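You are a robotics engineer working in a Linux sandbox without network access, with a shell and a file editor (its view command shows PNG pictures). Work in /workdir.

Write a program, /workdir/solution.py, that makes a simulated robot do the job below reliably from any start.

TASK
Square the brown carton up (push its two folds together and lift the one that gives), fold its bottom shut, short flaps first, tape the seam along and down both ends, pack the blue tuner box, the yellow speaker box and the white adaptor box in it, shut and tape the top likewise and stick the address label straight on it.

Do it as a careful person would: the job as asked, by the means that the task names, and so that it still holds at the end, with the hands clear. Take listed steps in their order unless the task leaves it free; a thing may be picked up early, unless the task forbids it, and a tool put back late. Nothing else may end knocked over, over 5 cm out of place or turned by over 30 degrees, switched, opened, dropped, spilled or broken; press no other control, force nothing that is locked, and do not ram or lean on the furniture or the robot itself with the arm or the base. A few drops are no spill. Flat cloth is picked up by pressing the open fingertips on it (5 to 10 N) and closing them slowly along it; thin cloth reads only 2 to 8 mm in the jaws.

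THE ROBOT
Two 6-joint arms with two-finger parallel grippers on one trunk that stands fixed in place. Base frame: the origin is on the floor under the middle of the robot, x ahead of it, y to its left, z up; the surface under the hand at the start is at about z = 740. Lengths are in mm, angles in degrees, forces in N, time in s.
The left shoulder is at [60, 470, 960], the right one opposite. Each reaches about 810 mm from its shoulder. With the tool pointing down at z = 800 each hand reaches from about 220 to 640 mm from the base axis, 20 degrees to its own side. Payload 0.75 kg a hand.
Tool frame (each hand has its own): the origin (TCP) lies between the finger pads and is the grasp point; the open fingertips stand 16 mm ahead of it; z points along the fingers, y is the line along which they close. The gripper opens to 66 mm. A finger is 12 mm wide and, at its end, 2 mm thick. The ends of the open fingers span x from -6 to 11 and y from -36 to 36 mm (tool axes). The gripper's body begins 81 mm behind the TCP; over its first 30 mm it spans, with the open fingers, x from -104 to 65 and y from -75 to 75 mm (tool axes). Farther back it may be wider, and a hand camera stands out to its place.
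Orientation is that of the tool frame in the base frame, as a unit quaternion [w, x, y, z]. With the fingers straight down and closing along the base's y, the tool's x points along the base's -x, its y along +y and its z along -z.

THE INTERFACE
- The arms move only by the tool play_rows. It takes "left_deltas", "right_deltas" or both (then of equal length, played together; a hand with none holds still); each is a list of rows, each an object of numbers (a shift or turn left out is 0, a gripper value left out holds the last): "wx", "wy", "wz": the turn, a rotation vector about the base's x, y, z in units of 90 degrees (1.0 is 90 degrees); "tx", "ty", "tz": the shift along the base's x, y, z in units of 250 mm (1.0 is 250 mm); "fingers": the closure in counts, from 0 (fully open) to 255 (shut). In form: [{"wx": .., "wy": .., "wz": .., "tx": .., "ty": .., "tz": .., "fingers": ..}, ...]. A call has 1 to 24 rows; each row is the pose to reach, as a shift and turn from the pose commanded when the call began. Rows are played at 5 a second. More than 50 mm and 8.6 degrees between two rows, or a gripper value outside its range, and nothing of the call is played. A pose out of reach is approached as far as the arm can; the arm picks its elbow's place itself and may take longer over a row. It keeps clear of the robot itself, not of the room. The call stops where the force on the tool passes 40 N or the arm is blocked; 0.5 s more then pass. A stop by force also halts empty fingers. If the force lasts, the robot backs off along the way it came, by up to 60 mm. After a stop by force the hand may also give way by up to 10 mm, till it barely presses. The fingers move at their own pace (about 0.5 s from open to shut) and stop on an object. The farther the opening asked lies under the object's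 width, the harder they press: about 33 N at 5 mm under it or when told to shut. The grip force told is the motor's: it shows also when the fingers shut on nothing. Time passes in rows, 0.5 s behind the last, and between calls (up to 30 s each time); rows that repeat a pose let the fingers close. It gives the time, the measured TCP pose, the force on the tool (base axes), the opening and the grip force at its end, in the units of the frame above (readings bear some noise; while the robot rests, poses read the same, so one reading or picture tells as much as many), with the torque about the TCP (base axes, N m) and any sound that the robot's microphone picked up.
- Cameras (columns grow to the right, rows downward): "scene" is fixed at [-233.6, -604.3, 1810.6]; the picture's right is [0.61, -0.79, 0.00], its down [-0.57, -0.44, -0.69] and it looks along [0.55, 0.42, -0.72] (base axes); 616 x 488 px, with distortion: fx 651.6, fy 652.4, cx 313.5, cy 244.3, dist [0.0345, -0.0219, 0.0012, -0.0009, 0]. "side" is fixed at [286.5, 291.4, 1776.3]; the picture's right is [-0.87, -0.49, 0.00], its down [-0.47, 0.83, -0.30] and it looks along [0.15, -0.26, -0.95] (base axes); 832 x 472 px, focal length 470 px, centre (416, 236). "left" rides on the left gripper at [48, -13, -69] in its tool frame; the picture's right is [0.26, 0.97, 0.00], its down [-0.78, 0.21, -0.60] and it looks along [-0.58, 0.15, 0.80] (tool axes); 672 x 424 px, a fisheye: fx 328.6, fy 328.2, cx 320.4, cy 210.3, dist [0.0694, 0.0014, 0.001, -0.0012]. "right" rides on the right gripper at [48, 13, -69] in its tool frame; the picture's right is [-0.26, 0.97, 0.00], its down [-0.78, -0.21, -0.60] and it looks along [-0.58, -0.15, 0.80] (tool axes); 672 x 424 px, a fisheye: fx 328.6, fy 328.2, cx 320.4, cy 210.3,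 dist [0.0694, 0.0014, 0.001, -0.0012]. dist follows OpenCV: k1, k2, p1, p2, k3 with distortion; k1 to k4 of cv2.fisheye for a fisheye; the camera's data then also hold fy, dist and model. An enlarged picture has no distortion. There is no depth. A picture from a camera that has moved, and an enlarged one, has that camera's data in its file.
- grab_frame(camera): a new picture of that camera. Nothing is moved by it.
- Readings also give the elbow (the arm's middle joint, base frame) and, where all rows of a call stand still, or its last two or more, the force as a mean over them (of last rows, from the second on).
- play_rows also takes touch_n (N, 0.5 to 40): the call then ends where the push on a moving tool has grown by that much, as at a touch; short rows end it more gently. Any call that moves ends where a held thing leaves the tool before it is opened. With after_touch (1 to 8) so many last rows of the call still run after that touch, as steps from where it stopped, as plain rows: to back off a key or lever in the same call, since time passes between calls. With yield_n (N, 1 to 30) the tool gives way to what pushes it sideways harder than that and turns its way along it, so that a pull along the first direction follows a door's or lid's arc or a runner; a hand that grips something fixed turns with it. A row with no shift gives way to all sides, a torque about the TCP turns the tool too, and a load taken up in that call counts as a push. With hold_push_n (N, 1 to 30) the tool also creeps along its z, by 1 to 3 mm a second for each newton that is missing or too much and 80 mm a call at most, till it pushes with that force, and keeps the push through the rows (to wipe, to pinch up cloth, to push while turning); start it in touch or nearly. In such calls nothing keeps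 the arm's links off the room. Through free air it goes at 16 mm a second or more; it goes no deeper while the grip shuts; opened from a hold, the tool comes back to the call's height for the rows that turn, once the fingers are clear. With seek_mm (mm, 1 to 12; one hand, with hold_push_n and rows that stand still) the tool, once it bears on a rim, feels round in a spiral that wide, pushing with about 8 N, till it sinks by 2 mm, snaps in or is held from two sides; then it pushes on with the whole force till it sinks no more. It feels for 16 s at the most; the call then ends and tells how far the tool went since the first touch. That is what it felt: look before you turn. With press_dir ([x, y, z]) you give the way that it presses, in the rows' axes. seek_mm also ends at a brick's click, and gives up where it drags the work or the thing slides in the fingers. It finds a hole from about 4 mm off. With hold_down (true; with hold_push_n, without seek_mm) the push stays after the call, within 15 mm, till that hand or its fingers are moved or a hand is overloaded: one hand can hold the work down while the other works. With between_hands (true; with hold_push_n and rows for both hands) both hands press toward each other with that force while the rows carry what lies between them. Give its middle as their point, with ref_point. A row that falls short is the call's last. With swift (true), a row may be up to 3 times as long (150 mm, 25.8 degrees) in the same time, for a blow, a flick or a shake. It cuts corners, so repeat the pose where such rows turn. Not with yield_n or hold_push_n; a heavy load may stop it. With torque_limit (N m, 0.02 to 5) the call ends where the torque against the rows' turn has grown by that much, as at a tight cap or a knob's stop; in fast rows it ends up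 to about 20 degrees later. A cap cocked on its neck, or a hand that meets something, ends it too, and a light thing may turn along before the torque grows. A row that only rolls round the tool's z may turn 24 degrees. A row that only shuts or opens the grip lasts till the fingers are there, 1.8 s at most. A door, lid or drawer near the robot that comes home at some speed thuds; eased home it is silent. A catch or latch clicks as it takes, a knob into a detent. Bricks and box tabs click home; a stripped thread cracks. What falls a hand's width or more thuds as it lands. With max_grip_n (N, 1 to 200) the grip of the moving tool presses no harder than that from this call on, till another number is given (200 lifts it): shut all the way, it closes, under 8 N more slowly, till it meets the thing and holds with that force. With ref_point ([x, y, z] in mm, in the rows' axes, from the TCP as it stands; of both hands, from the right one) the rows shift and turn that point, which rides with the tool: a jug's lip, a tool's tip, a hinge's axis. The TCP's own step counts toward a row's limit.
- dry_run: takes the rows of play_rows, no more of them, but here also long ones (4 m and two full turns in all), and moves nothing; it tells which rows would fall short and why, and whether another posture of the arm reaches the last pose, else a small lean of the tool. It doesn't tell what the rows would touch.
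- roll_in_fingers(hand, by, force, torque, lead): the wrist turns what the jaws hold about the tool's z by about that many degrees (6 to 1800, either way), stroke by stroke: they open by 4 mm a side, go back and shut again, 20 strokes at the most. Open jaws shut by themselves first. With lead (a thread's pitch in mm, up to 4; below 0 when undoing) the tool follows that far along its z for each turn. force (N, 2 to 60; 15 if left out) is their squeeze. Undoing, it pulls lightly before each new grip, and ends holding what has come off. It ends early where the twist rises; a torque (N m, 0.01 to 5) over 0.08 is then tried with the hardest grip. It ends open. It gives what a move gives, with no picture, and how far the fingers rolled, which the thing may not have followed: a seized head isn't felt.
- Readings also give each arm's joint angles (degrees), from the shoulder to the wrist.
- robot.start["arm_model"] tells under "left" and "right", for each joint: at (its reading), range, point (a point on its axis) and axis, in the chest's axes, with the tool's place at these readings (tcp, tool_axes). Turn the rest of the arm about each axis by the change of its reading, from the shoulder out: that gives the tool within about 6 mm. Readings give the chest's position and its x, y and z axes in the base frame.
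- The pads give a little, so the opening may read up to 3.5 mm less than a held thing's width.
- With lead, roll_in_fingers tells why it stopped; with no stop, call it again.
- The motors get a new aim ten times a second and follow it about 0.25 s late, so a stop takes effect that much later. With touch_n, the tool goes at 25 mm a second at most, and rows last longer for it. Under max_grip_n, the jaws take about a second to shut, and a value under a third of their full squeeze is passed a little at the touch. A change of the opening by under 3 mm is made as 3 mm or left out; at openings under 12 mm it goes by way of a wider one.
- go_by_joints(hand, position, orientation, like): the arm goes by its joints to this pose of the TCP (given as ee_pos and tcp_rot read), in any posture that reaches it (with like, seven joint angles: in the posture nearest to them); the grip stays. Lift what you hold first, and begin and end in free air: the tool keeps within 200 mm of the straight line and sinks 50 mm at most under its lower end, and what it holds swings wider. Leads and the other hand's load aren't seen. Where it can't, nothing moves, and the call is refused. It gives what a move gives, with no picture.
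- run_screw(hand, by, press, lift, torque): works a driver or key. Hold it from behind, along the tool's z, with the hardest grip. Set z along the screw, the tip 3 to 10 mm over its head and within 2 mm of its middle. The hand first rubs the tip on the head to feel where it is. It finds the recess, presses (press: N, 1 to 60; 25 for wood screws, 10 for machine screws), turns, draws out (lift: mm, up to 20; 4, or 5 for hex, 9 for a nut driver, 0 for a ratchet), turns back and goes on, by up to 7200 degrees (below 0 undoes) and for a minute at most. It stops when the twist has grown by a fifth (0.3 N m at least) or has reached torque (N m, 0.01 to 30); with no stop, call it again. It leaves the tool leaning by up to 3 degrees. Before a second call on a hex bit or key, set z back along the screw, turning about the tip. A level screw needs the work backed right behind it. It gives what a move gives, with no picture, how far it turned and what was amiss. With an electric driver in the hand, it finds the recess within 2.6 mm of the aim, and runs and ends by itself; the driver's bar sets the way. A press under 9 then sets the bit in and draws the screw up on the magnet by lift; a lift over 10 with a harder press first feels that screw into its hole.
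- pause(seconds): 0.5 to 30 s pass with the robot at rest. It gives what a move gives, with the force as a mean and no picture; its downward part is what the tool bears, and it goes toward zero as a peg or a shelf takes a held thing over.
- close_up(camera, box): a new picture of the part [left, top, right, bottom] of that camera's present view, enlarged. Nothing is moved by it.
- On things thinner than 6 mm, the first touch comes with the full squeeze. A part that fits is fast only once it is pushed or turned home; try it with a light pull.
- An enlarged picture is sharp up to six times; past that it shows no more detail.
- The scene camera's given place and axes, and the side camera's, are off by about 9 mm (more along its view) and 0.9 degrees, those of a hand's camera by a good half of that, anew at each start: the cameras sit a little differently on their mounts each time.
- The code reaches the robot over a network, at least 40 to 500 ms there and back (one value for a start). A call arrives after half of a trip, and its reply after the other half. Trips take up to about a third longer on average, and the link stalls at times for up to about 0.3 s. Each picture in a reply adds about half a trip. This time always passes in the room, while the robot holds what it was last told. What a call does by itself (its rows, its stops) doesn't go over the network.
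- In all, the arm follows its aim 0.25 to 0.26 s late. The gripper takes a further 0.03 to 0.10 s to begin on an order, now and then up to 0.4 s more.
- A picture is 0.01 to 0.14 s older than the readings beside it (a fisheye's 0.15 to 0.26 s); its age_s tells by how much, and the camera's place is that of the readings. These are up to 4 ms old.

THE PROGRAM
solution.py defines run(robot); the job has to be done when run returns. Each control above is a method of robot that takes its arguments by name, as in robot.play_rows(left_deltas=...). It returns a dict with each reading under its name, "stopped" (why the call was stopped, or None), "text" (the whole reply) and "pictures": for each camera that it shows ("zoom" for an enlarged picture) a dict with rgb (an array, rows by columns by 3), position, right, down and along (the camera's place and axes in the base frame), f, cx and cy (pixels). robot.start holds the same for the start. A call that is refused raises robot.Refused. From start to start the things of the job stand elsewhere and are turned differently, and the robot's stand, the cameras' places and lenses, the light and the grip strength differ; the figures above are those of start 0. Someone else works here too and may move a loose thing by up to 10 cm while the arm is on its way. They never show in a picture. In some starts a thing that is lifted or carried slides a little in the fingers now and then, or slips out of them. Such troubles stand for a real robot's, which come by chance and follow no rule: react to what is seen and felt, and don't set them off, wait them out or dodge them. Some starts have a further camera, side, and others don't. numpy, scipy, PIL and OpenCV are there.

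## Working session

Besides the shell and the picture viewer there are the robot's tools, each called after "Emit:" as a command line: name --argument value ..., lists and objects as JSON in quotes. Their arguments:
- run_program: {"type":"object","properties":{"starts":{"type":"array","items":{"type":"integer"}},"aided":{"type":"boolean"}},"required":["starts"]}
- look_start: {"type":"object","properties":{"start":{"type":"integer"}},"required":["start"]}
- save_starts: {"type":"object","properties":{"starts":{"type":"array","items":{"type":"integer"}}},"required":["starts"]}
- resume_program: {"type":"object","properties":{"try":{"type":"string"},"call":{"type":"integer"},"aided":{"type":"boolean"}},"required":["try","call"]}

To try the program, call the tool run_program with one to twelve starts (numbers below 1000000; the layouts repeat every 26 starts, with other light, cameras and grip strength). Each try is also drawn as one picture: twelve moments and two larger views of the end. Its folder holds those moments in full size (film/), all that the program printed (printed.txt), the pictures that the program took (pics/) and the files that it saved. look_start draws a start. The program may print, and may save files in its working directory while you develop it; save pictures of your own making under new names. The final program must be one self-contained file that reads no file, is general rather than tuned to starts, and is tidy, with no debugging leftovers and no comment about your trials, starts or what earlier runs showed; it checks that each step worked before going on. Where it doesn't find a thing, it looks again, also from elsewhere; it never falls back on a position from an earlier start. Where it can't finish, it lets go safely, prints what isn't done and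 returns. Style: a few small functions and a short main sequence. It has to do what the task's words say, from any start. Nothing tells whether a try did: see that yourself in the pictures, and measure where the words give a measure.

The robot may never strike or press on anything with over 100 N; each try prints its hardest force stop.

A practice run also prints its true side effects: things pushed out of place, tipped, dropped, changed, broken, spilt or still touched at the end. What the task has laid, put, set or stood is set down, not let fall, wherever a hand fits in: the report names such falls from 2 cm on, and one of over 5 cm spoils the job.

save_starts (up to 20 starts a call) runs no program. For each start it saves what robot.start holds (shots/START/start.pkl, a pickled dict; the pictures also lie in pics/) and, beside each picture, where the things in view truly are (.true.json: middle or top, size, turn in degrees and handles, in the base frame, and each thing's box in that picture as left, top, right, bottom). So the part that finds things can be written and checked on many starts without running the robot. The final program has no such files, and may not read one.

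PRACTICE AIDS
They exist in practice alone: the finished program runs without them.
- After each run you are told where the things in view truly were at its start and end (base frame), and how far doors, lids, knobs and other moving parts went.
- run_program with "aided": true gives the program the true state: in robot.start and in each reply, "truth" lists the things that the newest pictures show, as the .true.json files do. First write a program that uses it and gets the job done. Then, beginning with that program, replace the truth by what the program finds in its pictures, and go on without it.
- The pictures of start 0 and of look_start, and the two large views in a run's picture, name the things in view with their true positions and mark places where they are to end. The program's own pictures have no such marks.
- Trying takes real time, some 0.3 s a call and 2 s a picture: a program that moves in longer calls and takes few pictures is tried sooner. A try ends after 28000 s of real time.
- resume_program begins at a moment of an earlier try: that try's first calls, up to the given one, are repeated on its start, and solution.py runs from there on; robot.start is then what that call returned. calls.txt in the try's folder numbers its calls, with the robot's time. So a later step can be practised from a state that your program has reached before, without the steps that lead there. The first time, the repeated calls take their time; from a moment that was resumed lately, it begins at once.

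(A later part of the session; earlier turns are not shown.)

View /tmp/m.png

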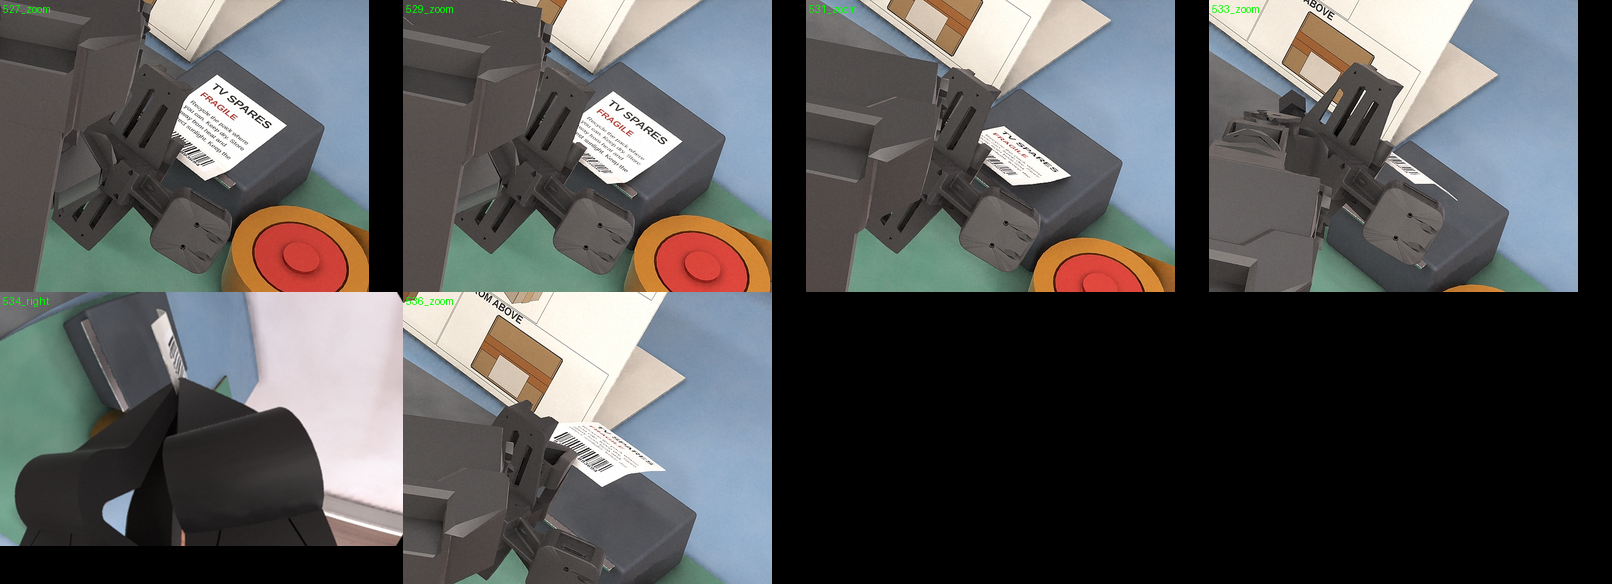

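```bash
cd /workdir/dev; cat core.py arm.py see.py
```

```text
import numpy as np
import cv2
from scipy.spatial.transform import Rotation as Rot

np.set_printoptions(precision=1, suppress=True, linewidth=200)
X, Y, Z = np.eye(3)

def unit(v):
    v = np.asarray(v, float)
    return v / np.linalg.norm(v)

def turn(axis, deg):
    return Rot.from_rotvec(unit(axis) * np.radians(deg)).as_matrix()

def pose(p, R=np.eye(3)):
    T = np.eye(4); T[:3, :3] = R; T[:3, 3] = p
    return T

def aim(z, y=None, x=None):
    z = unit(z)
    if y is None:
        y = np.cross(z, x)
    y = unit(np.asarray(y, float) - z * np.dot(y, z))
    return np.column_stack([np.cross(y, z), y, z])

def rotvec(R):
    return np.degrees(Rot.from_matrix(R).as_rotvec())

def blend(A, B, s):
    w = Rot.from_matrix(B[:3, :3] @ A[:3, :3].T).as_rotvec()
    return pose(A[:3, 3] + s * (B[:3, 3] - A[:3, 3]), Rot.from_rotvec(w * s).as_matrix() @ A[:3, :3])

def gap(A, B):
    return np.linalg.norm(A[:3, 3] - B[:3, 3]), np.linalg.norm(rotvec(B[:3, :3] @ A[:3, :3].T))

def quat(R):
    x, y, z, w = Rot.from_matrix(R).as_quat()
    return [float(w), float(x), float(y), float(z)]

CAM = {'left': (np.array([48., -13, -69]), unit([-0.58, 0.15, 0.80])), 'right': (np.array([48., 13, -69]), unit([-0.58, -0.15, 0.80]))}

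def project(pic, P):
    """Base-frame points -> pixels."""
    P = np.atleast_2d(P) - pic['position']
    c = P @ np.column_stack([pic['right'], pic['down'], pic['along']])
    d = pic.get('dist')
    if pic.get('model') == 'fisheye':
        r = np.hypot(c[:, 0], c[:, 1]); t = np.arctan2(r, c[:, 2]); t2 = np.minimum(t, 1.5) ** 2
        uv = c[:, :2] * (t * (1 + t2 * (d[0] + t2 * (d[1] + t2 * (d[2] + t2 * d[3])))) / np.maximum(r, 1e-9))[:, None]
    else:
        uv = c[:, :2] / np.maximum(c[:, 2:], 1e-3)
        if d is not None:
            x, y = uv.T; r2 = np.minimum(x * x + y * y, 1.0); k = 1 + r2 * (d[0] + r2 * (d[1] + r2 * d[4]))
            uv = np.column_stack([x * k + 2 * d[2] * x * y + d[3] * (r2 + 2 * x * x), y * k + d[2] * (r2 + 2 * y * y) + 2 * d[3] * x * y])
    return uv * [pic['f'], pic.get('fy', pic['f'])] + [pic['cx'], pic['cy']]

def around(pic, p, mm):
    u, v = project(pic, p)[0]; r = mm * pic['f'] / np.linalg.norm(np.array(p) - pic['position'])
    h, w = pic['rgb'].shape[:2]
    return [max(0, u - r), max(0, v - r), min(w, u + r), min(h, v + r)]

def sample(img, uv):
    uv = np.asarray(uv, np.float32); flat = uv.reshape(-1, 2); n = len(flat)
    flat = np.pad(flat, ((0, -n % 1000), (0, 0))).reshape(-1, 1000, 2)
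    out = cv2.remap(img, flat[..., 0], flat[..., 1], cv2.INTER_LINEAR)
    return out.reshape(-1, *img.shape[2:])[:n].reshape(*uv.shape[:-1], *img.shape[2:])

def put(T, P):
    return np.asarray(P, float) @ T[:3, :3].T + T[:3, 3]

def flat_view(pic, T, us, vs):
    """The picture as it lies on the x-y plane of frame T."""
    U, V = np.meshgrid(us, vs, indexing='ij')
    P = put(T, np.stack([U, V, 0 * U], -1).reshape(-1, 3))
    return sample(pic['rgb'], project(pic, P)).reshape(*U.shape, 3)
from core import *

SIDE = {'left': 1, 'right': -1}
LIMITS = np.array([[-175, 175], [-104, 70], [2, 178], [-175, 175], [-105, 126], [-175, 175]], float)
FLANGE = np.array([[0., 0, 1], [0, 1, 0], [-1, 0, 0]])

def rx(a): c, s = np.cos(np.radians(a)), np.sin(np.radians(a)); return np.array([[1, 0, 0], [0, c, -s], [0, s, c]])
def ry(a): c, s = np.cos(np.radians(a)), np.sin(np.radians(a)); return np.array([[c, 0, s], [0, 1, 0], [-s, 0, c]])
def rz(a): c, s = np.cos(np.radians(a)), np.sin(np.radians(a)); return np.array([[c, -s, 0], [s, c, 0], [0, 0, 1]])

def links(h, q):
    """Shoulder, elbow, wrist, forearm axes and tool pose at these six joint angles."""
    m = -SIDE[h]
    shoulder = np.array([60., 470 * SIDE[h], 960])
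    R = rz(m * q[0]) @ ry(q[1]); elbow = shoulder + R @ [59.6, 0, 300]
    F = R @ ry(q[2] - 90); wrist = elbow + F @ [300., 0, 0]
    R = F @ rx(m * q[3]) @ ry(q[4]) @ rx(m * q[5])
    return shoulder, elbow, wrist, F, pose(wrist + R @ [199.8, 0, 0], R @ FLANGE)

def fk(h, q):
    return links(h, q)[-1]

def ik(h, T, near):
    """The joint angles for a tool pose that lie nearest to `near`; None if it is out of reach."""
    m = -SIDE[h]
    w = T[:3, 3] - 199.8 * T[:3, 2] - [60., 470 * SIDE[h], 960]
    a, r, d = np.hypot(59.6, 300), np.hypot(w[0], w[1]), np.linalg.norm(w)
    if d > a + 299.9 or d < 20: return None
    lean = np.degrees(np.arctan2(59.6, 300))
    q0 = np.degrees(np.arctan2(w[1], w[0]))
    q1 = np.degrees(np.arctan2(r, w[2]) - np.arccos((a * a + d * d - 300 ** 2) / (2 * a * d))) - lean
    q2 = np.degrees(np.arccos((d * d - a * a - 300 ** 2) / (600 * a))) + lean
    W = (rz(q0) @ ry(q1 + q2 - 90)).T @ T[:3, :3] @ FLANGE.T
    best = None
    for s in (1, -1):
        q = np.array([m * q0, q1, q2, m * np.degrees(np.arctan2(s * W[1, 0], -s * W[2, 0])),
                      s * np.degrees(np.arccos(np.clip(W[0, 0], -1, 1))), m * np.degrees(np.arctan2(s * W[0, 1], s * W[0, 2]))])
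        q[[3, 5]] += 360 * np.round((np.asarray(near)[[3, 5]] - q[[3, 5]]) / 360)
        if best is None or np.abs(q - near).sum() < np.abs(best - near).sum(): best = q
    return best

def six(r, h):
    return np.delete(np.array(r[h + '_joint angles'], float), 2)

def jacobian(h, q):
    """Tool shift (mm) and turn (degrees) per degree of each joint."""
    T = fk(h, q); cols = []
    for d in np.eye(6) * 0.01:
        U = fk(h, q + d)
        cols.append(np.r_[U[:3, 3] - T[:3, 3], rotvec(U[:3, :3] @ T[:3, :3].T)] / 0.01)
    return np.array(cols).T

def torques(r, h):
    J = jacobian(h, six(r, h))
    return J[:3].T @ r[h + '_force'] * (0.18 / np.pi) + J[3:].T @ r[h + '_ft_torque']

def inside(q):
    return q is not None and (q > LIMITS[:, 0]).all() and (q < LIMITS[:, 1]).all()

def follow(h, q, poses, step=12):
    """Joint angles along straight lines through these poses; None if a limit is met."""
    out = []
    for T in poses:
        A = fk(h, q); d, a = gap(A, T); n = int(max(d / 40, a / step)) + 1
        for i in range(n):
            q = ik(h, blend(A, T, (i + 1) / n), q)
            if not inside(q): return None
            out.append(q)
    return out

def posture(h, poses, near):
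    """The posture at the first pose from which all the others can be followed, nearest to `near`."""
    best = None
    for seed in ([0, 0, 0, 0, 60, 0], [0, 0, 0, 0, -60, 0], [0, 0, 0, 90, 60, 0], [0, 0, 0, -90, 60, 0], [0, 0, 0, 90, -60, 0], [0, 0, 0, -90, -60, 0]):
        q = ik(h, poses[0], np.array(seed, float))
        if q is None: return None
        q[[3, 5]] = (q[[3, 5]] + 180) % 360 - 180
        if inside(q) and follow(h, q, poses[1:]) is not None and (best is None or np.abs(q - near).sum() < np.abs(best - near).sum()): best = q
    return best
from arm import *
from scipy.optimize import least_squares

TABLE = 740.0
CUBE = np.array([[x, y, z] for x in (-1, 1) for y in (-1, 1) for z in (-1, 1)], float)
EDGES = [(i, i | b) for i in range(8) for b in (1, 2, 4) if not i & b]
FLAP = 86.5

def block(centre, size, R=np.eye(3)):
    return (CUBE * np.asarray(size) / 2) @ R.T + centre

def carton(wall=90.0, bottom=(0, 0, 0, 0), top=(0, 0, 0, 0)):
    """Corners of the twelve panels. x runs from bottom to top, y along the seam, z from front to back wall.
    Flap angles are given front, left, back, right."""
    lean = 170 * np.array([0, -np.cos(np.radians(wall)), np.sin(np.radians(wall))])
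    ring = [np.array([0, -120., -85]), np.array([0, 120., -85])]
    ring += [ring[1] + lean, ring[0] + lean]
    out = []
    for i in range(4):
        a, b = ring[i], ring[(i + 1) % 4]
        along = unit(b - a); inward = np.cross(X, along)
        mid, width, half = (a + b) / 2 - 2 * inward, np.linalg.norm(b - a), (50.7, 46.7)[i % 2]
        out.append(block(mid, [2 * half, width, 4], np.column_stack([X, along, inward])))
        for end, angle in ((-1, bottom[i]), (1, top[i])):
            d = end * X * np.cos(np.radians(angle)) + inward * np.sin(np.radians(angle))
            out.append(block(mid + end * half * X + d * FLAP / 2, [FLAP, width - 6, 4], np.column_stack([d, along, np.cross(d, along)])))
    return np.array(out)

def cam_pose(pic):
    u, _, v = np.linalg.svd(np.column_stack([pic['right'], pic['down'], pic['along']]))
    return pose(pic['position'], u @ v)

def placed(pic, T):
    return dict(pic, position=T[:3, 3], right=T[:3, 0], down=T[:3, 1], along=T[:3, 2])

def nudge(x):
    return pose(x[:3], Rot.from_rotvec(np.radians(x[3:6])).as_matrix())

def chroma(rgb):
    l = np.log(rgb.astype(np.float32) + 8)
    return np.stack([l[..., 0] - l[..., 1], l[..., 1] - l[..., 2]], -1)

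def paint(pic, solids, scale=1):
    """Mask of these blocks in the picture."""
    mask = np.zeros(np.multiply(pic['rgb'].shape[:2], scale), np.uint8)
    s = np.linspace(0, 1, 7)[:-1, None]
    for c in solids:
        for face in ((0, 1, 3, 2), (4, 5, 7, 6), (0, 1, 5, 4), (2, 3, 7, 6), (0, 2, 6, 4), (1, 3, 7, 5)):
            P = np.vstack([c[a] + (c[b] - c[a]) * s for a, b in zip(face, face[1:] + face[:1])])
            cv2.fillPoly(mask, [np.round(np.clip((project(pic, P) + 0.5) * scale - 0.5, -3e4, 3e4) * 8).astype(np.int32)], 1, shift=3)
    return mask

def outline(pic, solids, step=8):
    """Points on the blocks' common outline: weights over their corners, pixels and outward normals."""
    corners = solids.reshape(-1, 3); rows = []
    for k in range(len(solids)):
        for i, j in EDGES:
            i, j = 8 * k + i, 8 * k + j; n = int(np.linalg.norm(corners[i] - corners[j]) / step)
            rows += [(i, j, (m + 0.5) / n) for m in range(n)]
    i, j, s = map(np.array, zip(*rows))
    W = np.zeros((len(s), len(corners))); W[np.arange(len(s)), i] = 1 - s; W[np.arange(len(s)), j] = s
    P = W @ corners; p = project(pic, P)
    t = project(pic, P + 0.01 * (corners[j] - corners[i])) - p
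    n = np.c_[-t[:, 1], t[:, 0]] / (np.linalg.norm(t, axis=1)[:, None] + 1e-9)
    mask = paint(pic, solids, 3).astype(np.float32)
    inside = lambda d: sample(mask, (p + d * n + 0.5) * 3 - 0.5)
    n *= np.where(inside(2) > inside(-2), -1, 1)[:, None]
    keep = (inside(0.7) < 0.3) & (inside(3) < 0.1) & (inside(-1.5) > 0.9)
    return W[keep], p[keep], n[keep]

def fingers(T, gap=66.0, margin=0.0):
    """The two fingers as blocks."""
    out = []
    for s in (1, -1):
        y = gap / 2
        c = [[x, s * b, z] for xs, z, ys in (((-30, 27), -50, (y + 4, y + 25)), ((-6, 8), 17, (y, y + 3))) for x in xs for b in ys]
        c = np.array(c, float); c += margin * np.sign(c - np.repeat([c[:4].mean(0), c[4:].mean(0)], 4, 0)) + margin * np.outer([0] * 4 + [1] * 4, Z)
        out.append(put(T, c))
    return np.array(out)


def hand_blocks(T, gap=66.0, margin=0.0):
    parts = [((0, 0, -85), (44, 152, 30)), ((0, 0, -120), (50, 44, 40)), ((-82, 0, -118), (56, 44, 54)), ((-40, 0, -125), (40, 30, 24)),
             ((44, 0, -76), (42, 46, 20)), ((0, 0, -185), (62, 76, 90))]
    return np.concatenate([fingers(T, gap, margin), [put(T, block(c, np.add(s, 2 * margin))) for c, s in parts]])

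def arm_blocks(h, q, gap=66.0, margin=0.0):
    shoulder, elbow, wrist, F, T = links(h, q)
    upper = rz(-SIDE[h] * q[0]) @ ry(q[1])
    return np.concatenate([hand_blocks(T, gap, margin), [block((elbow + wrist) / 2, np.add([340, 80, 80], 2 * margin), F),
                           block(shoulder + upper @ [25, 0, 150], np.add([100, 90, 360], 2 * margin), upper)]])

def likeness(view, colour, spread=(0.12, 0.2)):
    return np.exp(-(((view['chroma'] - colour) / spread) ** 2).sum(-1)).astype(np.float32)

def main_colour(view, mask, colour, spread=(0.12, 0.2)):
    """The commonest colour near the expected one within the mask."""
    c = view['chroma'][(mask > 0) & (view['clear'] > 0)]
    for k in (1.3, 0.8, 0.5):
        near = c[(np.abs(c - colour) < k * np.array(spread)).all(1)]
        if len(near) < 30: break
        colour = np.median(near, 0)
    return colour

def edge_hits(view, solids, like, reach, step=8):
    """Where the blocks' outline really lies: corner weights, pixels and normals of the edges found within reach."""
    W, p, n = outline(view, solids, step)
    s = np.arange(-reach - 3, reach + 3.01, 0.5); uv = p[:, None] + n[:, None] * s[:, None]
    a, clear, rgb = sample(like, uv), sample(view['clear'], uv), sample(view['smooth'], uv)
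    r = np.linalg.norm(rgb[:, 8:-4] - rgb[:, 4:-8], axis=-1) * np.clip(a[:, :-12] - a[:, 12:], 0, 1) * clear[:, :-12] * clear[:, 12:]
    k = r.argmax(1); good = (r.max(1) > 6) & (k > 0) & (k < r.shape[1] - 1)
    i, k = np.nonzero(good)[0], k[good]
    fine = (r[i, k - 1] - r[i, k + 1]) / (2 * (r[i, k - 1] - 2 * r[i, k] + r[i, k + 1]) - 1e-9)
    return W[i], p[i] + n[i] * (s[6:-6][k] + 0.5 * fine)[:, None], n[i], int((sample(view['clear'], p) > 0.99).sum())

def misses(view, solids, hits):
    W, target, normal, _ = hits
    return ((project(view, W @ solids.reshape(-1, 3)) - target) * normal).sum(1)

def fit(views, likes, model, sigma, reaches, step=8, start=None):
    """Adjusts x, from zero and within about sigma, till the outlines of model(x) = [(view, blocks), ...] lie on the edges seen.
    Gives x and, for each view, the share of the outline that was found."""
    x = np.zeros(len(sigma)) if start is None else start
    for reach in reaches:
        hits = [edge_hits(v, s, like, reach, step) for (v, s), like in zip(model(x), likes)]
        scale = max(0.7, reach / 5)
        def cost(x):
            r = np.concatenate([misses(v, s, h) for (v, s), h in zip(model(x), hits)]) / scale
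            return np.r_[np.sign(r) * np.sqrt(np.log1p(r * r)) * 0.5, x / sigma]
        x = least_squares(cost, x, x_scale=sigma, max_nfev=12).x
    return x, [(np.abs(misses(v, s, h)) < 1.5).sum() / max(h[3], 20) for (v, s), h in zip(model(x), hits)]

def search(view, like, frame, size, span, turns, cell=3.0):
    """The best place for a rectangle of this colour on the frame's x-y plane, and the share of it that matches."""
    half = np.hypot(*size) / 2 + span; us = np.arange(-half, half, cell)
    U, V = np.meshgrid(us, us, indexing='ij'); best = (-np.inf, None)
    for a in turns:
        F = frame @ pose([0, 0, 0], rz(a))
        uv = project(view, put(F, np.stack([U, V, 0 * U], -1).reshape(-1, 3)))
        score = ((sample(like, uv) - 0.4) * sample(view['clear'], uv)).reshape(U.shape)
        r = cv2.boxFilter(score, -1, (round(size[1] / cell) | 1, round(size[0] / cell) | 1), borderType=cv2.BORDER_CONSTANT)
        r[np.hypot(U, V) > span] = -1
        i, j = np.unravel_index(r.argmax(), r.shape)
        if r[i, j] > best[0]: best = (r[i, j], F @ pose([us[i], us[j], 0]))
    return best[1], best[0] / 0.6
```

```bash
cd /workdir/dev; cat bot.py steps.py dbg.py
```

```text
from see import *

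STICK = np.array([0.12, 0.85, 0.35, 0.12, 0.13, 0.13])
STIFF = np.array([135, 320, 330, 140, 300, 20])

def sag(h, q):
    """How far the arm's own weight turns each joint off its command."""
    shoulder, elbow, wrist, F, T = links(h, q)
    out = rz(-SIDE[h] * q[0])[:, 0]; hand = T[:3, 3] - wrist
    bend = F @ rx(-SIDE[h] * q[3])[:, 1]
    down = np.cross(hand, -Z)
    return np.array([0, (2.0 * (elbow - shoulder) + 1.0 * (wrist - shoulder) + 1.0 * (T[:3, 3] - shoulder)) @ out,
                     (1.6 * (wrist - elbow) + 0.4 * (T[:3, 3] - elbow)) @ out,
                     -SIDE[h] * 2.3 * down @ F[:, 0], 0.85 * down @ bend, 0]) / 1000

def moment(h, q, load=0.0):
    """What the shoulder bears, in N m."""
    shoulder, elbow, wrist, F, T = links(h, q)
    P = np.array([shoulder + 0.75 * (elbow - shoulder), elbow + F[:, 0] * 187, put(T, [0, 0, -75]), T[:3, 3]])
    return 9.81e-3 * np.array([0.79, 0.73, 0.955, load]) @ ((P - shoulder) @ rz(-SIDE[h] * q[0])[:, 0])

class Bot:
    def __init__(self, robot):
        self.robot, self.last = robot, robot.start
        self.q = {h: six(self.last, h) for h in SIDE}
        self.bias = {h: np.zeros(16) for h in SIDE}
        self.mount = {h: np.linalg.inv(fk(h, self.q[h])) @ cam_pose(robot.start['pictures'][h]) for h in SIDE if h in robot.start['pictures']}
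        self.drag, self.load = {h: np.zeros(6) for h in SIDE}, {h: 0.0 for h in SIDE}
        self.push, self.tip = {h: np.zeros(3) for h in SIDE}, {h: 17 * Z for h in SIDE}
        self.cmd = {h: self.command(h, self.q[h], self.drag[h], self.push[h]) for h in SIDE}; self.rec = []
        self.log = open('log.txt', 'w'); self.calls = 0; self.truth = {t['name']: t for t in robot.start.get('truth', [])}

    def say(self, *a):
        print(*a, file=self.log, flush=True)

    def command(self, h, q, drag, push):
        stick = STICK * [1, max(moment(h, q, self.load[h]) / 7, 0.6), 1, 1, 1, 1]
        J = jacobian(h, q); lever = fk(h, q)[:3, :3] @ self.tip[h]
        torque = (np.degrees(J[:3].T @ push) + J[3:].T @ np.cross(lever, push)) / 1000
        return fk(h, q - self.error(h, q) - sag(h, q) + stick * drag + np.degrees(torque / STIFF))

    def error(self, h, q, bias=None):
        """True joint angles less the read ones."""
        x = self.bias[h] if bias is None else bias
        return x[:6] + np.r_[0, x[12:16] * sag(h, q)[1:5], 0]

    def joints(self, h):
        q = six(self.last, h)
        return q + self.error(h, q)

    def look(self, h):
        """A picture from this hand, with the camera's true place and a mask of what the robot doesn't hide."""
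        view = placed(self.shot(h), self.at(h) @ self.mount[h] @ nudge(self.bias[h][6:12]))
        other = 'left' if h == 'right' else 'right'; rough = not self.bias[h].any()
        hidden = paint(view, np.concatenate([fingers(self.at(h), self.last[h + '_finger_gap'], 6 if rough else 2),
                                             arm_blocks(other, self.joints(other), self.last[other + '_finger_gap'], 25 if rough else 5)]))
        hidden[[0, 1, -2, -1]] = hidden[:, [0, 1, -2, -1]] = 1
        smooth = cv2.GaussianBlur(view['rgb'].astype(np.float32), (0, 0), 0.7)
        return dict(view, smooth=smooth, chroma=chroma(smooth), clear=(1 - hidden).astype(np.float32), hand=h, read=six(self.last, h))

    def at(self, h):
        return fk(h, self.joints(h))

    def want(self, h):
        return fk(h, self.q[h])

    def report(self, hands):
        r = self.last
        for h in hands:
            A, W = self.at(h), self.want(h); self.rec.append((h, six(r, h), ik(h, self.cmd[h], six(r, h)), torques(r, h))); pickle.dump(self.rec, open('rec.pkl', 'wb'))
            self.say('  #%d t=%.0f' % (self.calls, r['time']), h[0], A[:3, 3].round(), 'err', A[:3, 3] - W[:3, 3], rotvec(A[:3, :3] @ W[:3, :3].T), 'F', np.round(r[h + '_force']), 'gap', r[h + '_finger_gap'], 'q', self.joints(h).round(), (r['stopped'] or '')[:90], 't6 %.2f' % torques(r, h)[5], [l[:200] for l in r['text'].split('\n') if l and not l.startswith(('left_', 'right_', 'time', 'chest', 'played', 'stops so', 'left joints', 'right joints'))] or '')

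    def play(self, paths, fingers={}, free=False, push={}, **kw):
        """paths: hand -> joint angles, row by row."""
        n = len(next(iter(paths.values())))
        ramp = {h: np.linspace(self.push[h], self.push[h] if push.get(h) is None else push[h], n + 1)[1:] for h in paths}
        for i in range(0, n, 24):
            args, plan = {}, {}
            for h, path in paths.items():
                q, drag, C, rows, plan[h] = self.q[h], self.drag[h], self.cmd[h], [], []
                prev = C
                for nxt, self.push[h] in zip(path[i:i + 24], ramp[h][i:]):
                    drag = np.clip(drag + (nxt - q) / 0.15, -1, 1); q = nxt
                    T = self.command(h, q, drag, self.push[h])
                    d, a = gap(prev, T)
                    prev = T = blend(prev, T, min(1, 49.5 / max(d, 1), 8.5 / max(a, 1)))
                    row = dict(zip(('tx', 'ty', 'tz', 'wx', 'wy', 'wz'), map(float, np.r_[(T[:3, 3] - C[:3, 3]) / 250, rotvec(T[:3, :3] @ C[:3, :3].T) / 90])))
                    if fingers.get(h) is not None: row['fingers'] = int(fingers[h])
                    rows.append(row); plan[h].append((q, drag, T))
                args[h + '_deltas'] = rows
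            self.last = self.robot.play_rows(**args, **kw); self.calls += 1
            for h in paths:
                self.q[h], self.drag[h], self.cmd[h] = plan[h][-1]
            self.report(paths)
            if self.last['stopped']:
                for h in paths:
                    self.q[h] = self.joints(h); self.cmd[h] = fk(h, six(self.last, h)); self.push[h] = np.zeros(3)
                return False
        if free:
            for h in paths:
                A, W, C = fk(h, six(self.last, h)), fk(h, self.q[h] - self.error(h, self.q[h])), self.cmd[h]
                self.cmd[h] = pose(C[:3, 3] + free * (A[:3, 3] - W[:3, 3]), turn(rotvec(A[:3, :3] @ W[:3, :3].T) + 1e-9, free * gap(A, W)[1]) @ C[:3, :3])
        return True

    def move(self, left=None, right=None, mm=36, deg=6.5, lf=None, rf=None, lp=None, rp=None, **kw):
        """Each goal is a pose (straight line) or six joint angles (line in joint space), or a list of such."""
        goals = {h: (g if isinstance(g, list) else [g]) for h, g in (('left', left), ('right', right)) if g is not None}
        paths = {h: [self.q[h]] for h in goals}
        for k in range(max(map(len, goals.values()))):
            nxt = {h: g[min(k, len(g) - 1)] for h, g in goals.items()}
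            def leg(h, n):
                q, g = paths[h][-1], nxt[h]
                if g.ndim == 1: return [q + (g - q) * (i + 1) / n for i in range(n)]
                A, out = fk(h, q), []
                for i in range(n):
                    q = ik(h, blend(A, g, (i + 1) / n), q)
                    if q is None or (q < LIMITS[:, 0]).any() or (q > LIMITS[:, 1]).any(): raise ValueError('%s out of reach %s %s' % (h, g[:3, 3], q))
                    out.append(q)
                return out
            n = 1
            for h in goals:
                Ts = [fk(h, q) for q in [paths[h][-1]] + leg(h, 8)]
                n = max(n, *(int(np.ceil(8 * max(d / mm, a / deg))) for d, a in map(gap, Ts, Ts[1:])))
            for h in goals: paths[h] += leg(h, n)
        return self.play({h: p[1:] for h, p in paths.items()}, {'left': lf, 'right': rf}, push={'left': lp, 'right': rp}, **kw)

    def swing(self, h, q):
        """By the robot's own joint move: the only way through the straight wrist."""
        drag = np.clip((q - self.q[h]) / 0.15, -1, 1); T = self.command(h, q, drag, np.zeros(3))
        self.last = self.robot.go_by_joints(hand=h, position=T[:3, 3].tolist(), orientation=quat(T[:3, :3]), like=np.insert(q - self.error(h, q), 2, 0).tolist())
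        self.q[h], self.drag[h], self.cmd[h], self.push[h] = q, drag, T, np.zeros(3); self.calls += 1
        self.report([h])

    def shot(self, cam, box=None):
        r = self.robot.grab_frame(camera=cam) if box is None else self.robot.close_up(camera=cam, box=[int(b) for b in box])
        self.calls += 1
        self.truth = {t['name']: t for t in r.get('truth', [])}
        return next(iter(r['pictures'].values()))
from bot import *

BROWN = np.array([0.22, 0.38])
PARK = np.array([0, -20, 105, 0, 80, 0.])
SURVEY = np.array([[19, -32, 123, 27, 80, -6], [94, -26, 145, -70, 57, -26], [74, -7, 128, -27, 32, 87],
                   [45, 7, 95, 16, 66, 8], [1, 42, 77, 73, 98, 67], [-1, 3, 143, 85, 66, -20]], float)
BIAS = np.r_[1.5, 1.5, 1.5, 3, 3, 3, 4, 4, 4, 0.4, 0.4, 0.4, 0.7, 0.7, 0.7, 0.7]
FLAT_TOP = pose([0, -85, -77])

def level(p, yaw=0.0):
    return pose(p, rz(yaw))

def yaw_of(T):
    return np.degrees(np.arctan2(T[1, 0], T[0, 0]))

def solve_bias(b, views):
    """Both arms' joint offsets and camera mounts, and the flat carton's place, from several views of it."""
    flat = carton(2.0); likes, cams = [], []
    area = level([430, -20, TABLE + 12])
    for v in views:
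        colour = main_colour(v, paint(v, [put(area, block([0, 0, 0], [240, 380, 1]))]), BROWN)
        likes.append(likeness(v, colour))
    spots = [search(v, like, area, (272, 410), 200, np.arange(-24, 25, 3), 5.0)[0] for v, like in zip(views, likes)]
    area = level(np.median([s[:3, 3] for s in spots], 0), np.median([yaw_of(s) for s in spots]))
    C = area @ np.linalg.inv(FLAT_TOP); hits = []
    for v, like in zip(views, likes):
        T = area @ np.linalg.inv(search(v, like, area, (272, 410), 70, np.arange(-8, 9, 2))[0]) @ cam_pose(v)
        x, _ = fit([v], [like], lambda x: [(placed(v, T @ nudge(x)), put(C, flat))], np.array([30, 30, 30, 4, 4, 4.]), (18, 12, 7, 4))
        hits.append(edge_hits(placed(v, T @ nudge(x)), put(C, flat), like, 3))
    def model(x):
        bias = {'left': x[:16], 'right': x[16:32]}; solids = put(C @ level([x[32], x[33], 0], x[34]), flat)
        return [(placed(v, fk(v['hand'], v['read'] + b.error(v['hand'], v['read'], bias[v['hand']])) @ b.mount[v['hand']] @ nudge(bias[v['hand']][6:12])), solids) for v in views]
    sigma = np.r_[BIAS, BIAS, 30, 30, 5]
    x = least_squares(lambda x: np.concatenate([misses(v, s, h) / 3 for (v, s), h in zip(model(x), hits)] + [x / sigma]), np.zeros(35), x_scale=sigma, loss='soft_l1', max_nfev=12).x
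    x, found = fit(views, likes, model, sigma, (6, 3), start=x)
    return {'left': x[:16], 'right': x[16:32]}, C @ level([x[32], x[33], 0], x[34]), found

def calibrate(b):
    views = []
    for q in SURVEY:
        b.move(left=q, right=q, free=0.7)
        b.move(left=q, right=q)
        views += [b.look(h) for h in SIDE]
    bias, C, found = solve_bias(b, views)
    b.say('found', np.round(found, 2), 'C', C[:3, 3], yaw_of(C), '\n', bias)
    for h in SIDE:
        b.bias[h] = bias[h]; b.q[h] = b.q[h] + b.error(h, b.q[h])
    return C, views

def truth_line(b):
    t = b.truth; s = []
    c = t.get('brown carton')
    if c: s.append('C %s yaw %s tilt %s' % (c['centre'], c['yaw'], c['tilt']))
    for n, v in t.items():
        if 'now' in v: s.append("%s=%.1f" % (''.join(w[0] for w in n.split()[2:]), v['now']))
    b.say("   TRUTH", ' '.join(s))

def peek(b, cam='scene', p=None, mm=260):
    pic = b.robot.start['pictures'].get(cam)
    if p is None: b.shot(cam)
    else: b.shot(cam, around(pic, p, mm))
    truth_line(b)

def tool(tip, z, y=None, x=None, ahead=17):
    R = aim(z, y, x)
    return pose(np.asarray(tip, float) - ahead * R[:, 2], R)

import pickle, os, traceback
def keep(b, name, **extra):
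    """State for resume_program."""
    b.say('KEEP', name, 'call', b.calls)
    pickle.dump(({k: getattr(b, k) for k in ('q', 'drag', 'cmd', 'bias', 'mount', 'calls', 'truth')}, extra, {k: v for k, v in b.last.items() if k != 'pictures'}), open(name + '.pkl', 'wb'))

def restore(b, path):
    state, extra, b.last = pickle.load(open(path, 'rb'))
    for k, v in state.items(): setattr(b, k, v)
    return extra

def slim(v):
    return {k: x for k, x in v.items() if k not in ('smooth', 'chroma', 'clear')}

SCENE = {}
def cams(run='009_start7'):
    import json
    for c in ('scene', 'side'):
        d = json.load(open(f'/workdir/runs/{run}/pics/000_{c}.json'))
        d = {k: (np.array(v) if isinstance(v, list) else v) for k, v in d.items()}
        d['rgb'] = cv2.imread(f'/workdir/runs/{run}/pics/000_{c}.png'); SCENE[c] = d

def peek(b, cam='scene', p=None, mm=260):
    if p is None: b.shot(cam)
    else: b.shot(cam, around(SCENE.get(cam) or b.robot.start['pictures'][cam], p, mm))
    truth_line(b)
cosd = lambda a: np.cos(np.radians(a))
sind = lambda a: np.sin(np.radians(a))
def gunline(b, h='right'):
    g = b.truth.get('red tape gun'); T = b.at(h)
    if g: b.say('   GUN', g['centre'], 'yaw', g['yaw'], 'tilt', g['tilt'], g['size'], 'in tool: centre', put(np.linalg.inv(T), g['centre']), 'handle', put(np.linalg.inv(T), g['handles'][0]))
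    b.say('   OTHER', [t for n, t in b.truth.items() if 'tape' in n and 'gun' not in n])
def gun_at(K, p, beta, go=-X):
    back = go * cosd(beta) + Z * sind(beta); z = np.cross(Z, go); x = -back
    return pose(p, np.column_stack([x, np.cross(z, x), z])) @ np.linalg.inv(K)
def droop(d, c):
    return pose(c, np.column_stack([[-cosd(d), 0, sind(d)], Y, [-sind(d), 0, -cosd(d)]])) @ pose([142.5, -51.5, 1])
NAMES = ('front', 'left', 'back', 'right')
def true_carton(b, guess=None):
    """C, wall, bottom, top from the truth; angles not in view keep their last values."""
    t = b.truth; s = b.__dict__.setdefault('ts', dict(wall=2.0, bottom=[0] * 4, top=[0] * 4))
    for n in ('left', 'right', 'back'):
        w = t.get('brown carton %s wall' % n)
        if w: s['wall'] = w['now'] if n != 'back' else 180 - w['now']
    seen = ''
    for e in ('bottom', 'top'):
        for i, n in enumerate(NAMES):
            f = t.get('brown carton %s %s flap' % (n, e))
            if f: s[e][i] = f['now']
            seen += ' %s%.0f' % ('' if i else e[0] + ':', f['now']) if f else ' %s-' % ('' if i else e[0] + ':')
    M = carton(s['wall'], s['bottom'], s['top']).mean(1); A, B = [], []
    for i, n in enumerate(NAMES):
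        for k, name in enumerate(('brown carton %s wall' % n if i else 'brown carton', 'brown carton %s bottom flap' % n, 'brown carton %s top flap' % n)):
            if name in t: A.append(M[3 * i + k]); B.append(t[name]['centre'])
    if len(A) < 4: b.say('   TRUE too few', seen); return None, s
    A, B = np.array(A), np.array(B); R = Rot.align_vectors(B - B.mean(0), A - A.mean(0))[0].as_matrix()
    C = pose(B.mean(0) - R @ A.mean(0), R)
    b.say('   TRUE mid', put(C, M[::3].mean(0)).round(), 'x', (100 * R[:, 0]).round(), 'y', (100 * R[:, 1]).round(), 'wall %.1f' % s['wall'], seen, 'res %.1f' % np.abs(put(C, A) - B).max())
    return C, s

def watch(b, p=(420, 0, 860), mm=260, cam='scene'):
    b.shot(cam, around(SCENE.get(cam) or b.robot.start['pictures'][cam], p, mm))
    return true_carton(b)

def panel(i, wall=90.0, end=-1, angle=0.0):
    """Frame of a flap in the carton's frame: origin mid-hinge, x out along the flap, z toward its inner face."""
    lean = 170 * np.array([0, -np.cos(np.radians(wall)), np.sin(np.radians(wall))])
    ring = [np.array([0, -120., -85]), np.array([0, 120., -85])]; ring += [ring[1] + lean, ring[0] + lean]
    a, c = ring[i], ring[(i + 1) % 4]; inward = np.cross(X, unit(c - a))
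    d = end * X * cosd(angle) + inward * sind(angle); n = inward * cosd(angle) - end * X * sind(angle)
    return pose((a + c) / 2 - 2 * inward + end * (50.7, 46.7)[i % 2] * X, np.column_stack([d, np.cross(n, d), n]))
def show_ik(h, poses, q=None):
    q = np.array([0, 0, 0, 0, 60, 0.]) if q is None else q
    for T in poses:
        n = ik(h, T, q); print('  ik', T[:3, 3].round(), (100 * T[:3, 2]).round(), n if n is None else n.round())
        q = q if n is None else n
def stood(p, yaw=0.0):
    """Carton frame, bottom up, y along +Y."""
    return pose([p[0], p[1], TABLE + 137.2], rz(yaw) @ np.column_stack([-Z, Y, X]))
def poke(C, i, a, r, tilt, off=2.0, end=-1, yaw=0):
    F = C @ panel(i, 90, end, a); inward = rz(yaw) @ C[:3, :3] @ panel(i, 90, end, 0)[:3, 2]
    return tool(put(F, [r, 0, -off]), -Z * cosd(tilt) + inward * sind(tilt), x=inward)
def up(T, d): return pose([0, 0, d]) @ T
def back(T, d): return T @ pose([0, 0, -d])
def goto(b, h, poses, **k):
    q = posture(h, poses, b.q[h])
    if q is None: show_ik(h, poses); raise ValueError('no posture')
    return b.move(**{h: q}, free=1, **k)
def gun_grip(d, gx=-50):
    """Roller frame in the tool, flipped grip."""
    K = droop(d, [0, 0, 0]); pivot = put(K @ np.linalg.inv(pose([142.5, -51.5, 1])), [gx, -17, -4])
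    return pose([0, 0, 0], rz(180)) @ pose([0, 0, 5] - pivot) @ K
def gunline(b, h='right'):
    g = b.truth.get('red tape gun'); I = np.linalg.inv(b.at(h))
    if g:
        c, k = put(I, g['centre']), put(I, g['handles'][0]); d = c - k
        b.say('   GUN', g['centre'], 'yaw', g['yaw'], 'tilt', g['tilt'], 'in tool', c, k, 'droop %.1f twist %.1f' % (np.degrees(np.arctan2(d[2], d[0])), np.degrees(np.arctan2(-d[1], np.hypot(d[0], d[2]))) - 10.3))
    o = [t for n, t in b.truth.items() if 'tape' in n and 'gun' not in n]
    if o: b.say('   OTHER', o)
def gun_true(b, h='right'):
    """Roller frame in the tool from the truth (flipped grip)."""
    g = b.truth['red tape gun']; I = np.linalg.inv(b.at(h))
    c, k = put(I, g['centre']), put(I, g['handles'][0]); d = c - k
    return pose(c, rz(180) @ droop(np.degrees(np.arctan2(d[2], d[0])), [0, 0, 0])[:3, :3]) @ pose([142.5, -51.5, 1])
def names(b):
    b.say('   NAMES', [n for n in b.truth if 'brown carton' not in n])
def gun_true(b, h='right', twist=True):
    """Roller frame in the tool from the truth (flipped grip)."""
    g = b.truth['red tape gun']; I = np.linalg.inv(b.at(h))
    c, k = put(I, g['centre']), put(I, g['handles'][0]); d = unit(c - k)
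    Rm = lambda x: rz(180 + x[1]) @ droop(x[0], [0, 0, 0])[:3, :3]
    x = least_squares(lambda x: Rm(x) @ unit([93.5, 17, 0]) - d, [0, 0]).x
    b.dt = x
    return pose(c, Rm(x)) @ pose([142.5, -51.5, 1])
def roller(b, C, top=52.7):
    if 'red tape gun' not in b.truth: return
    T = b.at('right') @ gun_true(b); p = put(np.linalg.inv(C), T[:3, 3]); hd = -C[:3, :3].T @ T[:3, 0]; s = np.sign(C[2, 0])
    b.say('   ROLLER y %.0f up %.0f side %.0f beta %.0f droop %.1f twist %.1f' % (p[1], s * p[0] - top, p[2], np.degrees(np.arctan2(s * hd[0], hd[1])), *b.dt), [t for n, t in b.truth.items() if 'tape' in n and 'gun' not in n] or '')
def cam_at(b, h, eye, at, down=-Z):
    """Tool pose that puts the hand's camera at eye looking at a point."""
    z = unit(np.asarray(at, float) - eye); return pose(eye, aim(z, y=down)) @ np.linalg.inv(b.mount[h])
FAKE_OK = 'fake' not in os.getcwd()
```

```bash
cd /workdir/dev; for f in e7 e11 e13 e14 e16 e28; do echo "### $f"; cat $f.py; done
```

```text
### e7
def run(robot):
    b = Bot(robot); C = restore(b, '/workdir/runs/009_start7/cal.pkl')['C']; cams()
    G = C @ pose([0, 0, -89]); R = C[:3, :3]
    P = lambda *p: put(G, p); V = lambda *v: R @ np.array(v, float)
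    L = lambda y, z, a=25: tool(P(18, y, z), V(0, -sind(a), -cosd(a)), x=V(0, 1, -1))
    Rr = lambda y, z, a=0: tool(P(0, y, z), V(0, sind(a), -cosd(a)), x=V(0, 1, 0))
    S = lambda y, z: tool(P(0, y, z), -Z, y=V(0, 1, 0))
    b.move(left=S(130, 70), lf=255, free=1)
    b.move(left=S(130, 15), mm=15, free=1)
    b.move(left=S(130, 2), mm=5)
    b.move(left=S(75, 2), mm=8)
    b.move(left=S(85, 60))
    b.move(left=L(85, 60, 30))
    peek(b, 'side', P(0, -80, 50), 300)
    G = G @ pose([0, -50, 0])
    b.move(left=L(134, 25, 30), right=Rr(-308, 70), rf=255, free=1)
    b.move(left=L(136, 10, 30), right=Rr(-308, 15), mm=15, free=1)
    b.move(left=L(134, -2, 30), right=Rr(-308, 2), mm=5)
    b.move(left=L(128, -2, 30), right=Rr(-300, 2), mm=5)
    v = b.look('right'); v = b.look('left')
    for k, up, a in ((10, 0, 0), (18, 3, 0), (22, 10, 0), (24, 20, 0), (24, 40, 5), (24, 70, 15)):
        if not b.move(left=L(128 - k, -2, 30), right=Rr(-300 + k, 2 + up, a), mm=4): break
        peek(b, 'side', P(0, -80, 50), 300)
    keep(b, 'half')
### e11
def run(robot):
    b = Bot(robot); restore(b, '/workdir/runs/014_start7/half.pkl'); cams()
    C, s = true_carton(b); R = C[:3, :3]; V = lambda *v: R @ np.array(v, float)
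    F = C @ panel(2, s['wall'])
    P = lambda d, up=0: tool(put(F, [86.5 - d, 0, 0]) + V(0, 76, up - 12), -Z, y=X)
    b.move(left=pose([380, 330, 1000], aim(-Z, Y)), right=pose([330, -280, 1020], b.want('right')[:3, :3]), rf=255, free=1)
    b.move(right=posture('right', [P(-25, 80), P(-25), P(85)], b.q['right']), free=1)
    b.move(right=P(-25), free=1); b.move(right=P(80), mm=12); b.move(right=[P(65), P(55, 80)], mm=20)
    C, s = watch(b)
    if C[0, 3] < 440: C = pose([85, 0, 0]) @ C
    R = C[:3, :3]; F = C @ panel(2, s['wall']); P = 27; W = 20
    z = V(cosd(W) * cosd(P), sind(W) * cosd(P), -sind(P))
    n = V(sind(P), 0, cosd(P))
    T = lambda d: tool(put(F, [86.5 - 28, 0, 0]) + V(0, 70, 18) - d * z, z, y=-n)
    def held(a, lift, dx):
        pivot = put(C, [137, 0, -89]); M = pose(pivot + [dx, 0, lift]) @ pose([0, 0, 0], turn(R[:, 1], a)) @ pose(-pivot)
        return M @ T(0)
    b.move(right=posture('right', [pose([0, 0, 60]) @ T(50), T(50), T(0), held(0, 40, 0), held(45, 50, -150), held(70, 30, -220)], b.q['right']), rf=0, free=1)
    b.move(right=T(50), free=1)
    b.move(right=T(0), mm=15); watch(b)
    b.move(right=[T(0)] * 3, rf=255); watch(b)
    b.move(right=held(0, 60, 0), mm=12); watch(b)
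    b.move(right=[held(20, 60, -50), held(45, 60, -150)], mm=20); watch(b)
    b.move(right=[held(65, 60, -220)], mm=20); watch(b)
    keep(b, 'hang')
### e13
def stood(p, yaw=0.0):
    """Carton frame, bottom up, y along +Y."""
    return pose([p[0], p[1], TABLE + 137.2], rz(yaw) @ np.column_stack([-Z, Y, X]))
def run(robot):
    b = Bot(robot); restore(b, '/workdir/runs/023_start7/hang.pkl'); cams()
    C, s = true_carton(b); K = np.linalg.inv(C) @ b.want('right')
    G = stood([420, 40])
    b.move(right=pose([0, 0, 20]) @ G @ K, mm=15); b.move(right=G @ K, mm=6); C, s = watch(b)
    b.move(right=[G @ K] * 3, rf=100)
    T = b.want('right'); b.move(right=pose(T[:3, 3] - 50 * T[:3, 2], T[:3, :3]), mm=15); C, s = watch(b)
    keep(b, "stand"); C = C if gap(C, G)[0] < 30 else G
    def grip(C, wall, i, up=0):
        side = 1 if i == 0 else -1
        F = C @ panel(i, wall); y = C[:3, 1]
        return tool(put(F, [86.5 - 25, 0, 0]) + side * 80 * y + up * Z, -Z * cosd(35) - side * y * sind(35), x=-side * y)
    w0 = s['wall']
    def both(w, up=0):
        M = C @ pose([0, 85 * (cosd(w) - cosd(w0)), -85 * (sind(w) - sind(w0))]) 
        return dict(left=grip(M, w, 0, up), right=grip(M, w, 2, up))
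    a = both(w0, 60)
    b.move(**{h: posture(h, [a[h]] + [both(w)[h] for w in (w0, 90, 150)], b.q[h]) for h in SIDE}, lf=100, rf=100, free=1)
    b.move(**a, free=1)
    b.move(**both(w0), mm=15); watch(b)
    b.move(**{h: [T] * 3 for h, T in both(w0).items()}, lf=255, rf=255); watch(b)
    for ws in ((45, 60, 75, 90), (105, 120), (135, 145)):
        b.move(**{h: [both(w, 5)[h] for w in ws] for h in SIDE}, mm=10); watch(b)
    keep(b, 'over', C=C, w0=w0)
    b.move(**{h: [both(w, 5)[h] for w in (135, 120, 105, 90)] for h in SIDE}, mm=10); b.move(**both(90), mm=5); watch(b)
    keep(b, 'square', C=C, w0=w0)
    b.move(**{h: [T] * 3 for h, T in both(90).items()}, lf=0, rf=0); watch(b)
    b.move(**both(90, 70), mm=15); watch(b)
    keep(b, 'free')
### e14
def poke(C, i, a, r, tilt, off=2.0, end=-1):
    F = C @ panel(i, 90, end, a); inward = C[:3, :3] @ panel(i, 90, end, 0)[:3, 2]
    return tool(put(F, [r, 0, -off]), -Z * cosd(tilt) + inward * sind(tilt), x=inward)
def run(robot):
    b = Bot(robot); restore(b, '/workdir/runs/024_start7/free.pkl'); cams()
    C, s = true_carton(b)
    def both(*ps, **k): return dict(left=[poke(C, 1, *p, **k) for p in ps], right=[poke(C, 3, *p, **k) for p in ps])
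    b.move(**both((0, 130, 35), off=30), lf=255, rf=255, free=1)
    b.move(**both((0, 65, 35), off=25), free=1)
    b.move(**both((0, 65, 35), (20, 65, 35), (45, 65, 35)), mm=10); watch(b)
    b.move(**both((70, 62, 30), (100, 60, 25)), mm=10); watch(b)
    b.move(**both((70, 62, 30), (45, 65, 35), (10, 65, 35)), mm=10); watch(b)
    b.move(**both((45, 65, 35), (70, 62, 30), (100, 60, 25), (125, 60, 18)), mm=10); watch(b)
    b.move(**both((100, 60, 25), (70, 62, 30), (45, 65, 35), (25, 65, 35)), mm=10); watch(b)
    b.move(**both((45, 65, 35), (70, 62, 30), (100, 60, 25), (125, 60, 18), (145, 62, 10)), mm=10); watch(b)
    b.move(**both((125, 60, 18), (100, 60, 25), (70, 62, 30), (45, 65, 35), (25, 120, 35)), mm=10); watch(b)
    robot.pause(seconds=20); b.calls += 1; watch(b)
    keep(b, 'short', C=C)
### e16
def run(robot):
    b = Bot(robot); restore(b, '/workdir/runs/025_start7/short.pkl'); cams()
    C, s = true_carton(b); G = stood([410, 0], 48)
    def nip(i, d): return tool(put(C @ panel(i), [-d, 0, 0]) + 6 * C[:3, 2], -Z * cosd(12) + C[:3, 2] * sind(12), x=-C[:3, 2])
    b.move(left=up(b.want('left'), 30), right=up(b.want('right'), 30), lf=0, rf=0, free=1)
    b.move(left=nip(1, -100), right=nip(3, -100), free=1)
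    b.move(left=nip(1, -40), right=nip(3, -40), free=1)
    b.move(left=nip(1, 30), right=nip(3, 30), mm=10); watch(b)
    for f in (150, 200, 216):
        b.move(left=[nip(1, 30)] * 2, right=[nip(3, 30)] * 2, lf=f, rf=f); watch(b)
    b.move(left=[nip(1, 30)] * 3, right=[nip(3, 30)] * 3, lf=0, rf=0)
    b.move(left=nip(1, -100), right=nip(3, -100), mm=15); C, s = watch(b)
    keep(b, 'nipped')
    grip = lambda C: tool(put(C @ panel(0), [86.5 - 25, 0, 0]), -Z * cosd(25) + C[:3, 1] * sind(25), x=C[:3, 1])
    b.move(left=pose([380, 300, 1080], b.want('left')[:3, :3]), right=up(b.want('right'), 40), rf=100, free=1)
    goto(b, 'right', [up(grip(C), 60), grip(C), grip(G)])
    b.move(right=grip(C), mm=15); b.move(right=[grip(C)] * 3, rf=255)
    b.move(right=[up(grip(C), 12)] + [up(grip(blend(C, G, t)), 12) for t in (.33, .66, 1)], mm=12, deg=4); b.move(right=grip(G), mm=5)
    b.move(right=[grip(G)] * 3, rf=100); b.move(right=up(grip(G), 70), mm=15)
    C, s = watch(b); C = C if gap(C, G)[0] < 25 and gap(C, G)[1] < 15 else G
    def both(*ps, **k): return dict(left=[poke(C, 2, *p, yaw=50, **k) for p in ps], right=[poke(C, 0, *p, yaw=40, **k) for p in ps])
    for h in SIDE: goto(b, h, both((0, 130, 40), (0, 65, 40), (90, 60, 40), off=30)[h], lf=255, rf=255)
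    b.move(**both((0, 65, 40), off=25), free=1)
    b.move(**both((0, 65, 40), (20, 65, 40)), mm=8); watch(b)
    b.move(**both((45, 65, 40)), mm=8); watch(b)
    b.move(**both((70, 62, 40), (90, 60, 40)), mm=8); watch(b)
    b.move(**both((100, 60, 40)), mm=8); watch(b)
    b.move(**both((70, 62, 40), (45, 65, 40), (25, 120, 40)), mm=10); C2, s = watch(b); C = C2 if gap(C2, C)[0] < 25 and gap(C2, C)[1] < 15 else C
    keep(b, 'long', C=C)
    N = level([421, -473, 777], -5); R = N[:3, :3]
    H = lambda z: pose(put(N, [-50, -17, z]), R @ rz(-9) @ aim(-Z, -Y))
    go = C[:3, 1]
    hold = lambda z: tool(put(C, [-52.7 - z, 85, 0]), -Z * cosd(43) - go * sind(43), x=go)
    b.move(left=up(b.want('left'), 30), right=pose([380, -330, 1050], b.want('right')[:3, :3]), lf=0, rf=60, free=1)
    goto(b, 'left', [hold(100), hold(0)])
    b.move(left=hold(0), mm=8); watch(b)
    keep(b, 'held', C=C)
### e28
def run(robot):
    b = Bot(robot); C = restore(b, '/workdir/runs/042_start7/laid.pkl')['C']; cams(); G = stood([410, 20])
    def L(C, p, d=0, xp=0): return C @ tool([xp, 124 + d + 6 * abs(sind(p)), 0], [sind(p), -cosd(p), 0], y=[0, 0, 1])
    def R(C, d=0):
        g = C[:3, 1]; k = np.clip(-g[0] / 0.73, 0, 1); p = 36 + 9 * k
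        return tool(put(C, [0, -124 - d - 4, 0]), rz(-25 * k) @ g * cosd(p) - Z * sind(p), x=-g)
    def R2(C, p, d=0, xp=0): return C @ tool([xp, -124 - d - 6 * abs(sind(p)), 0], [sind(p), cosd(p), 0], y=[0, 0, -1])
    go = C[:3, 1]; Cs = [blend(C, G, t) for t in (.25, .5, .75, 1)]
    b.move(left=posture('left', [up(L(C, 62, 40), 90), L(C, 62, 30), L(G, 50)], b.q['left']), right=posture('right', [up(R(C, 40), 90), R(C, 30), R(G)], b.q['right']), lf=0, rf=255, free=1)
    b.move(left=L(C, 62, 20), right=R(C, 20), mm=20, free=1); b.move(left=L(C, 62), right=R(C), mm=6, lp=-6 * go, rp=6 * go)
    b.move(left=[L(c, 62) for c in Cs], right=[R(c) for c in Cs], mm=12, deg=4, lp=-6 * Y, rp=6 * Y)
    b.move(left=L(G, 50, 25), right=R(G, 25), mm=8, lp=0 * Y, rp=0 * Y); c, _ = watch(b); C = c if FAKE_OK else G
    keep(b, 'round', C=C); go = C[:3, 1]
    for p in (30, 15, 0):
        b.move(left=L(C, p, 20), right=R2(C, p, 20), rf=0, mm=12, free=1)
        b.move(left=L(C, p), right=R2(C, p), mm=4, lp=-14 * go, rp=14 * go)
        b.move(left=up(L(C, p), 25), right=up(R2(C, p), 25), mm=5); watch(b)
        b.move(left=L(C, p), right=R2(C, p), mm=5)
        b.move(left=L(C, p, 20), right=R2(C, p, 20), mm=5, lp=0 * Y, rp=0 * Y)
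    b.shot('left'); b.shot('right')
```

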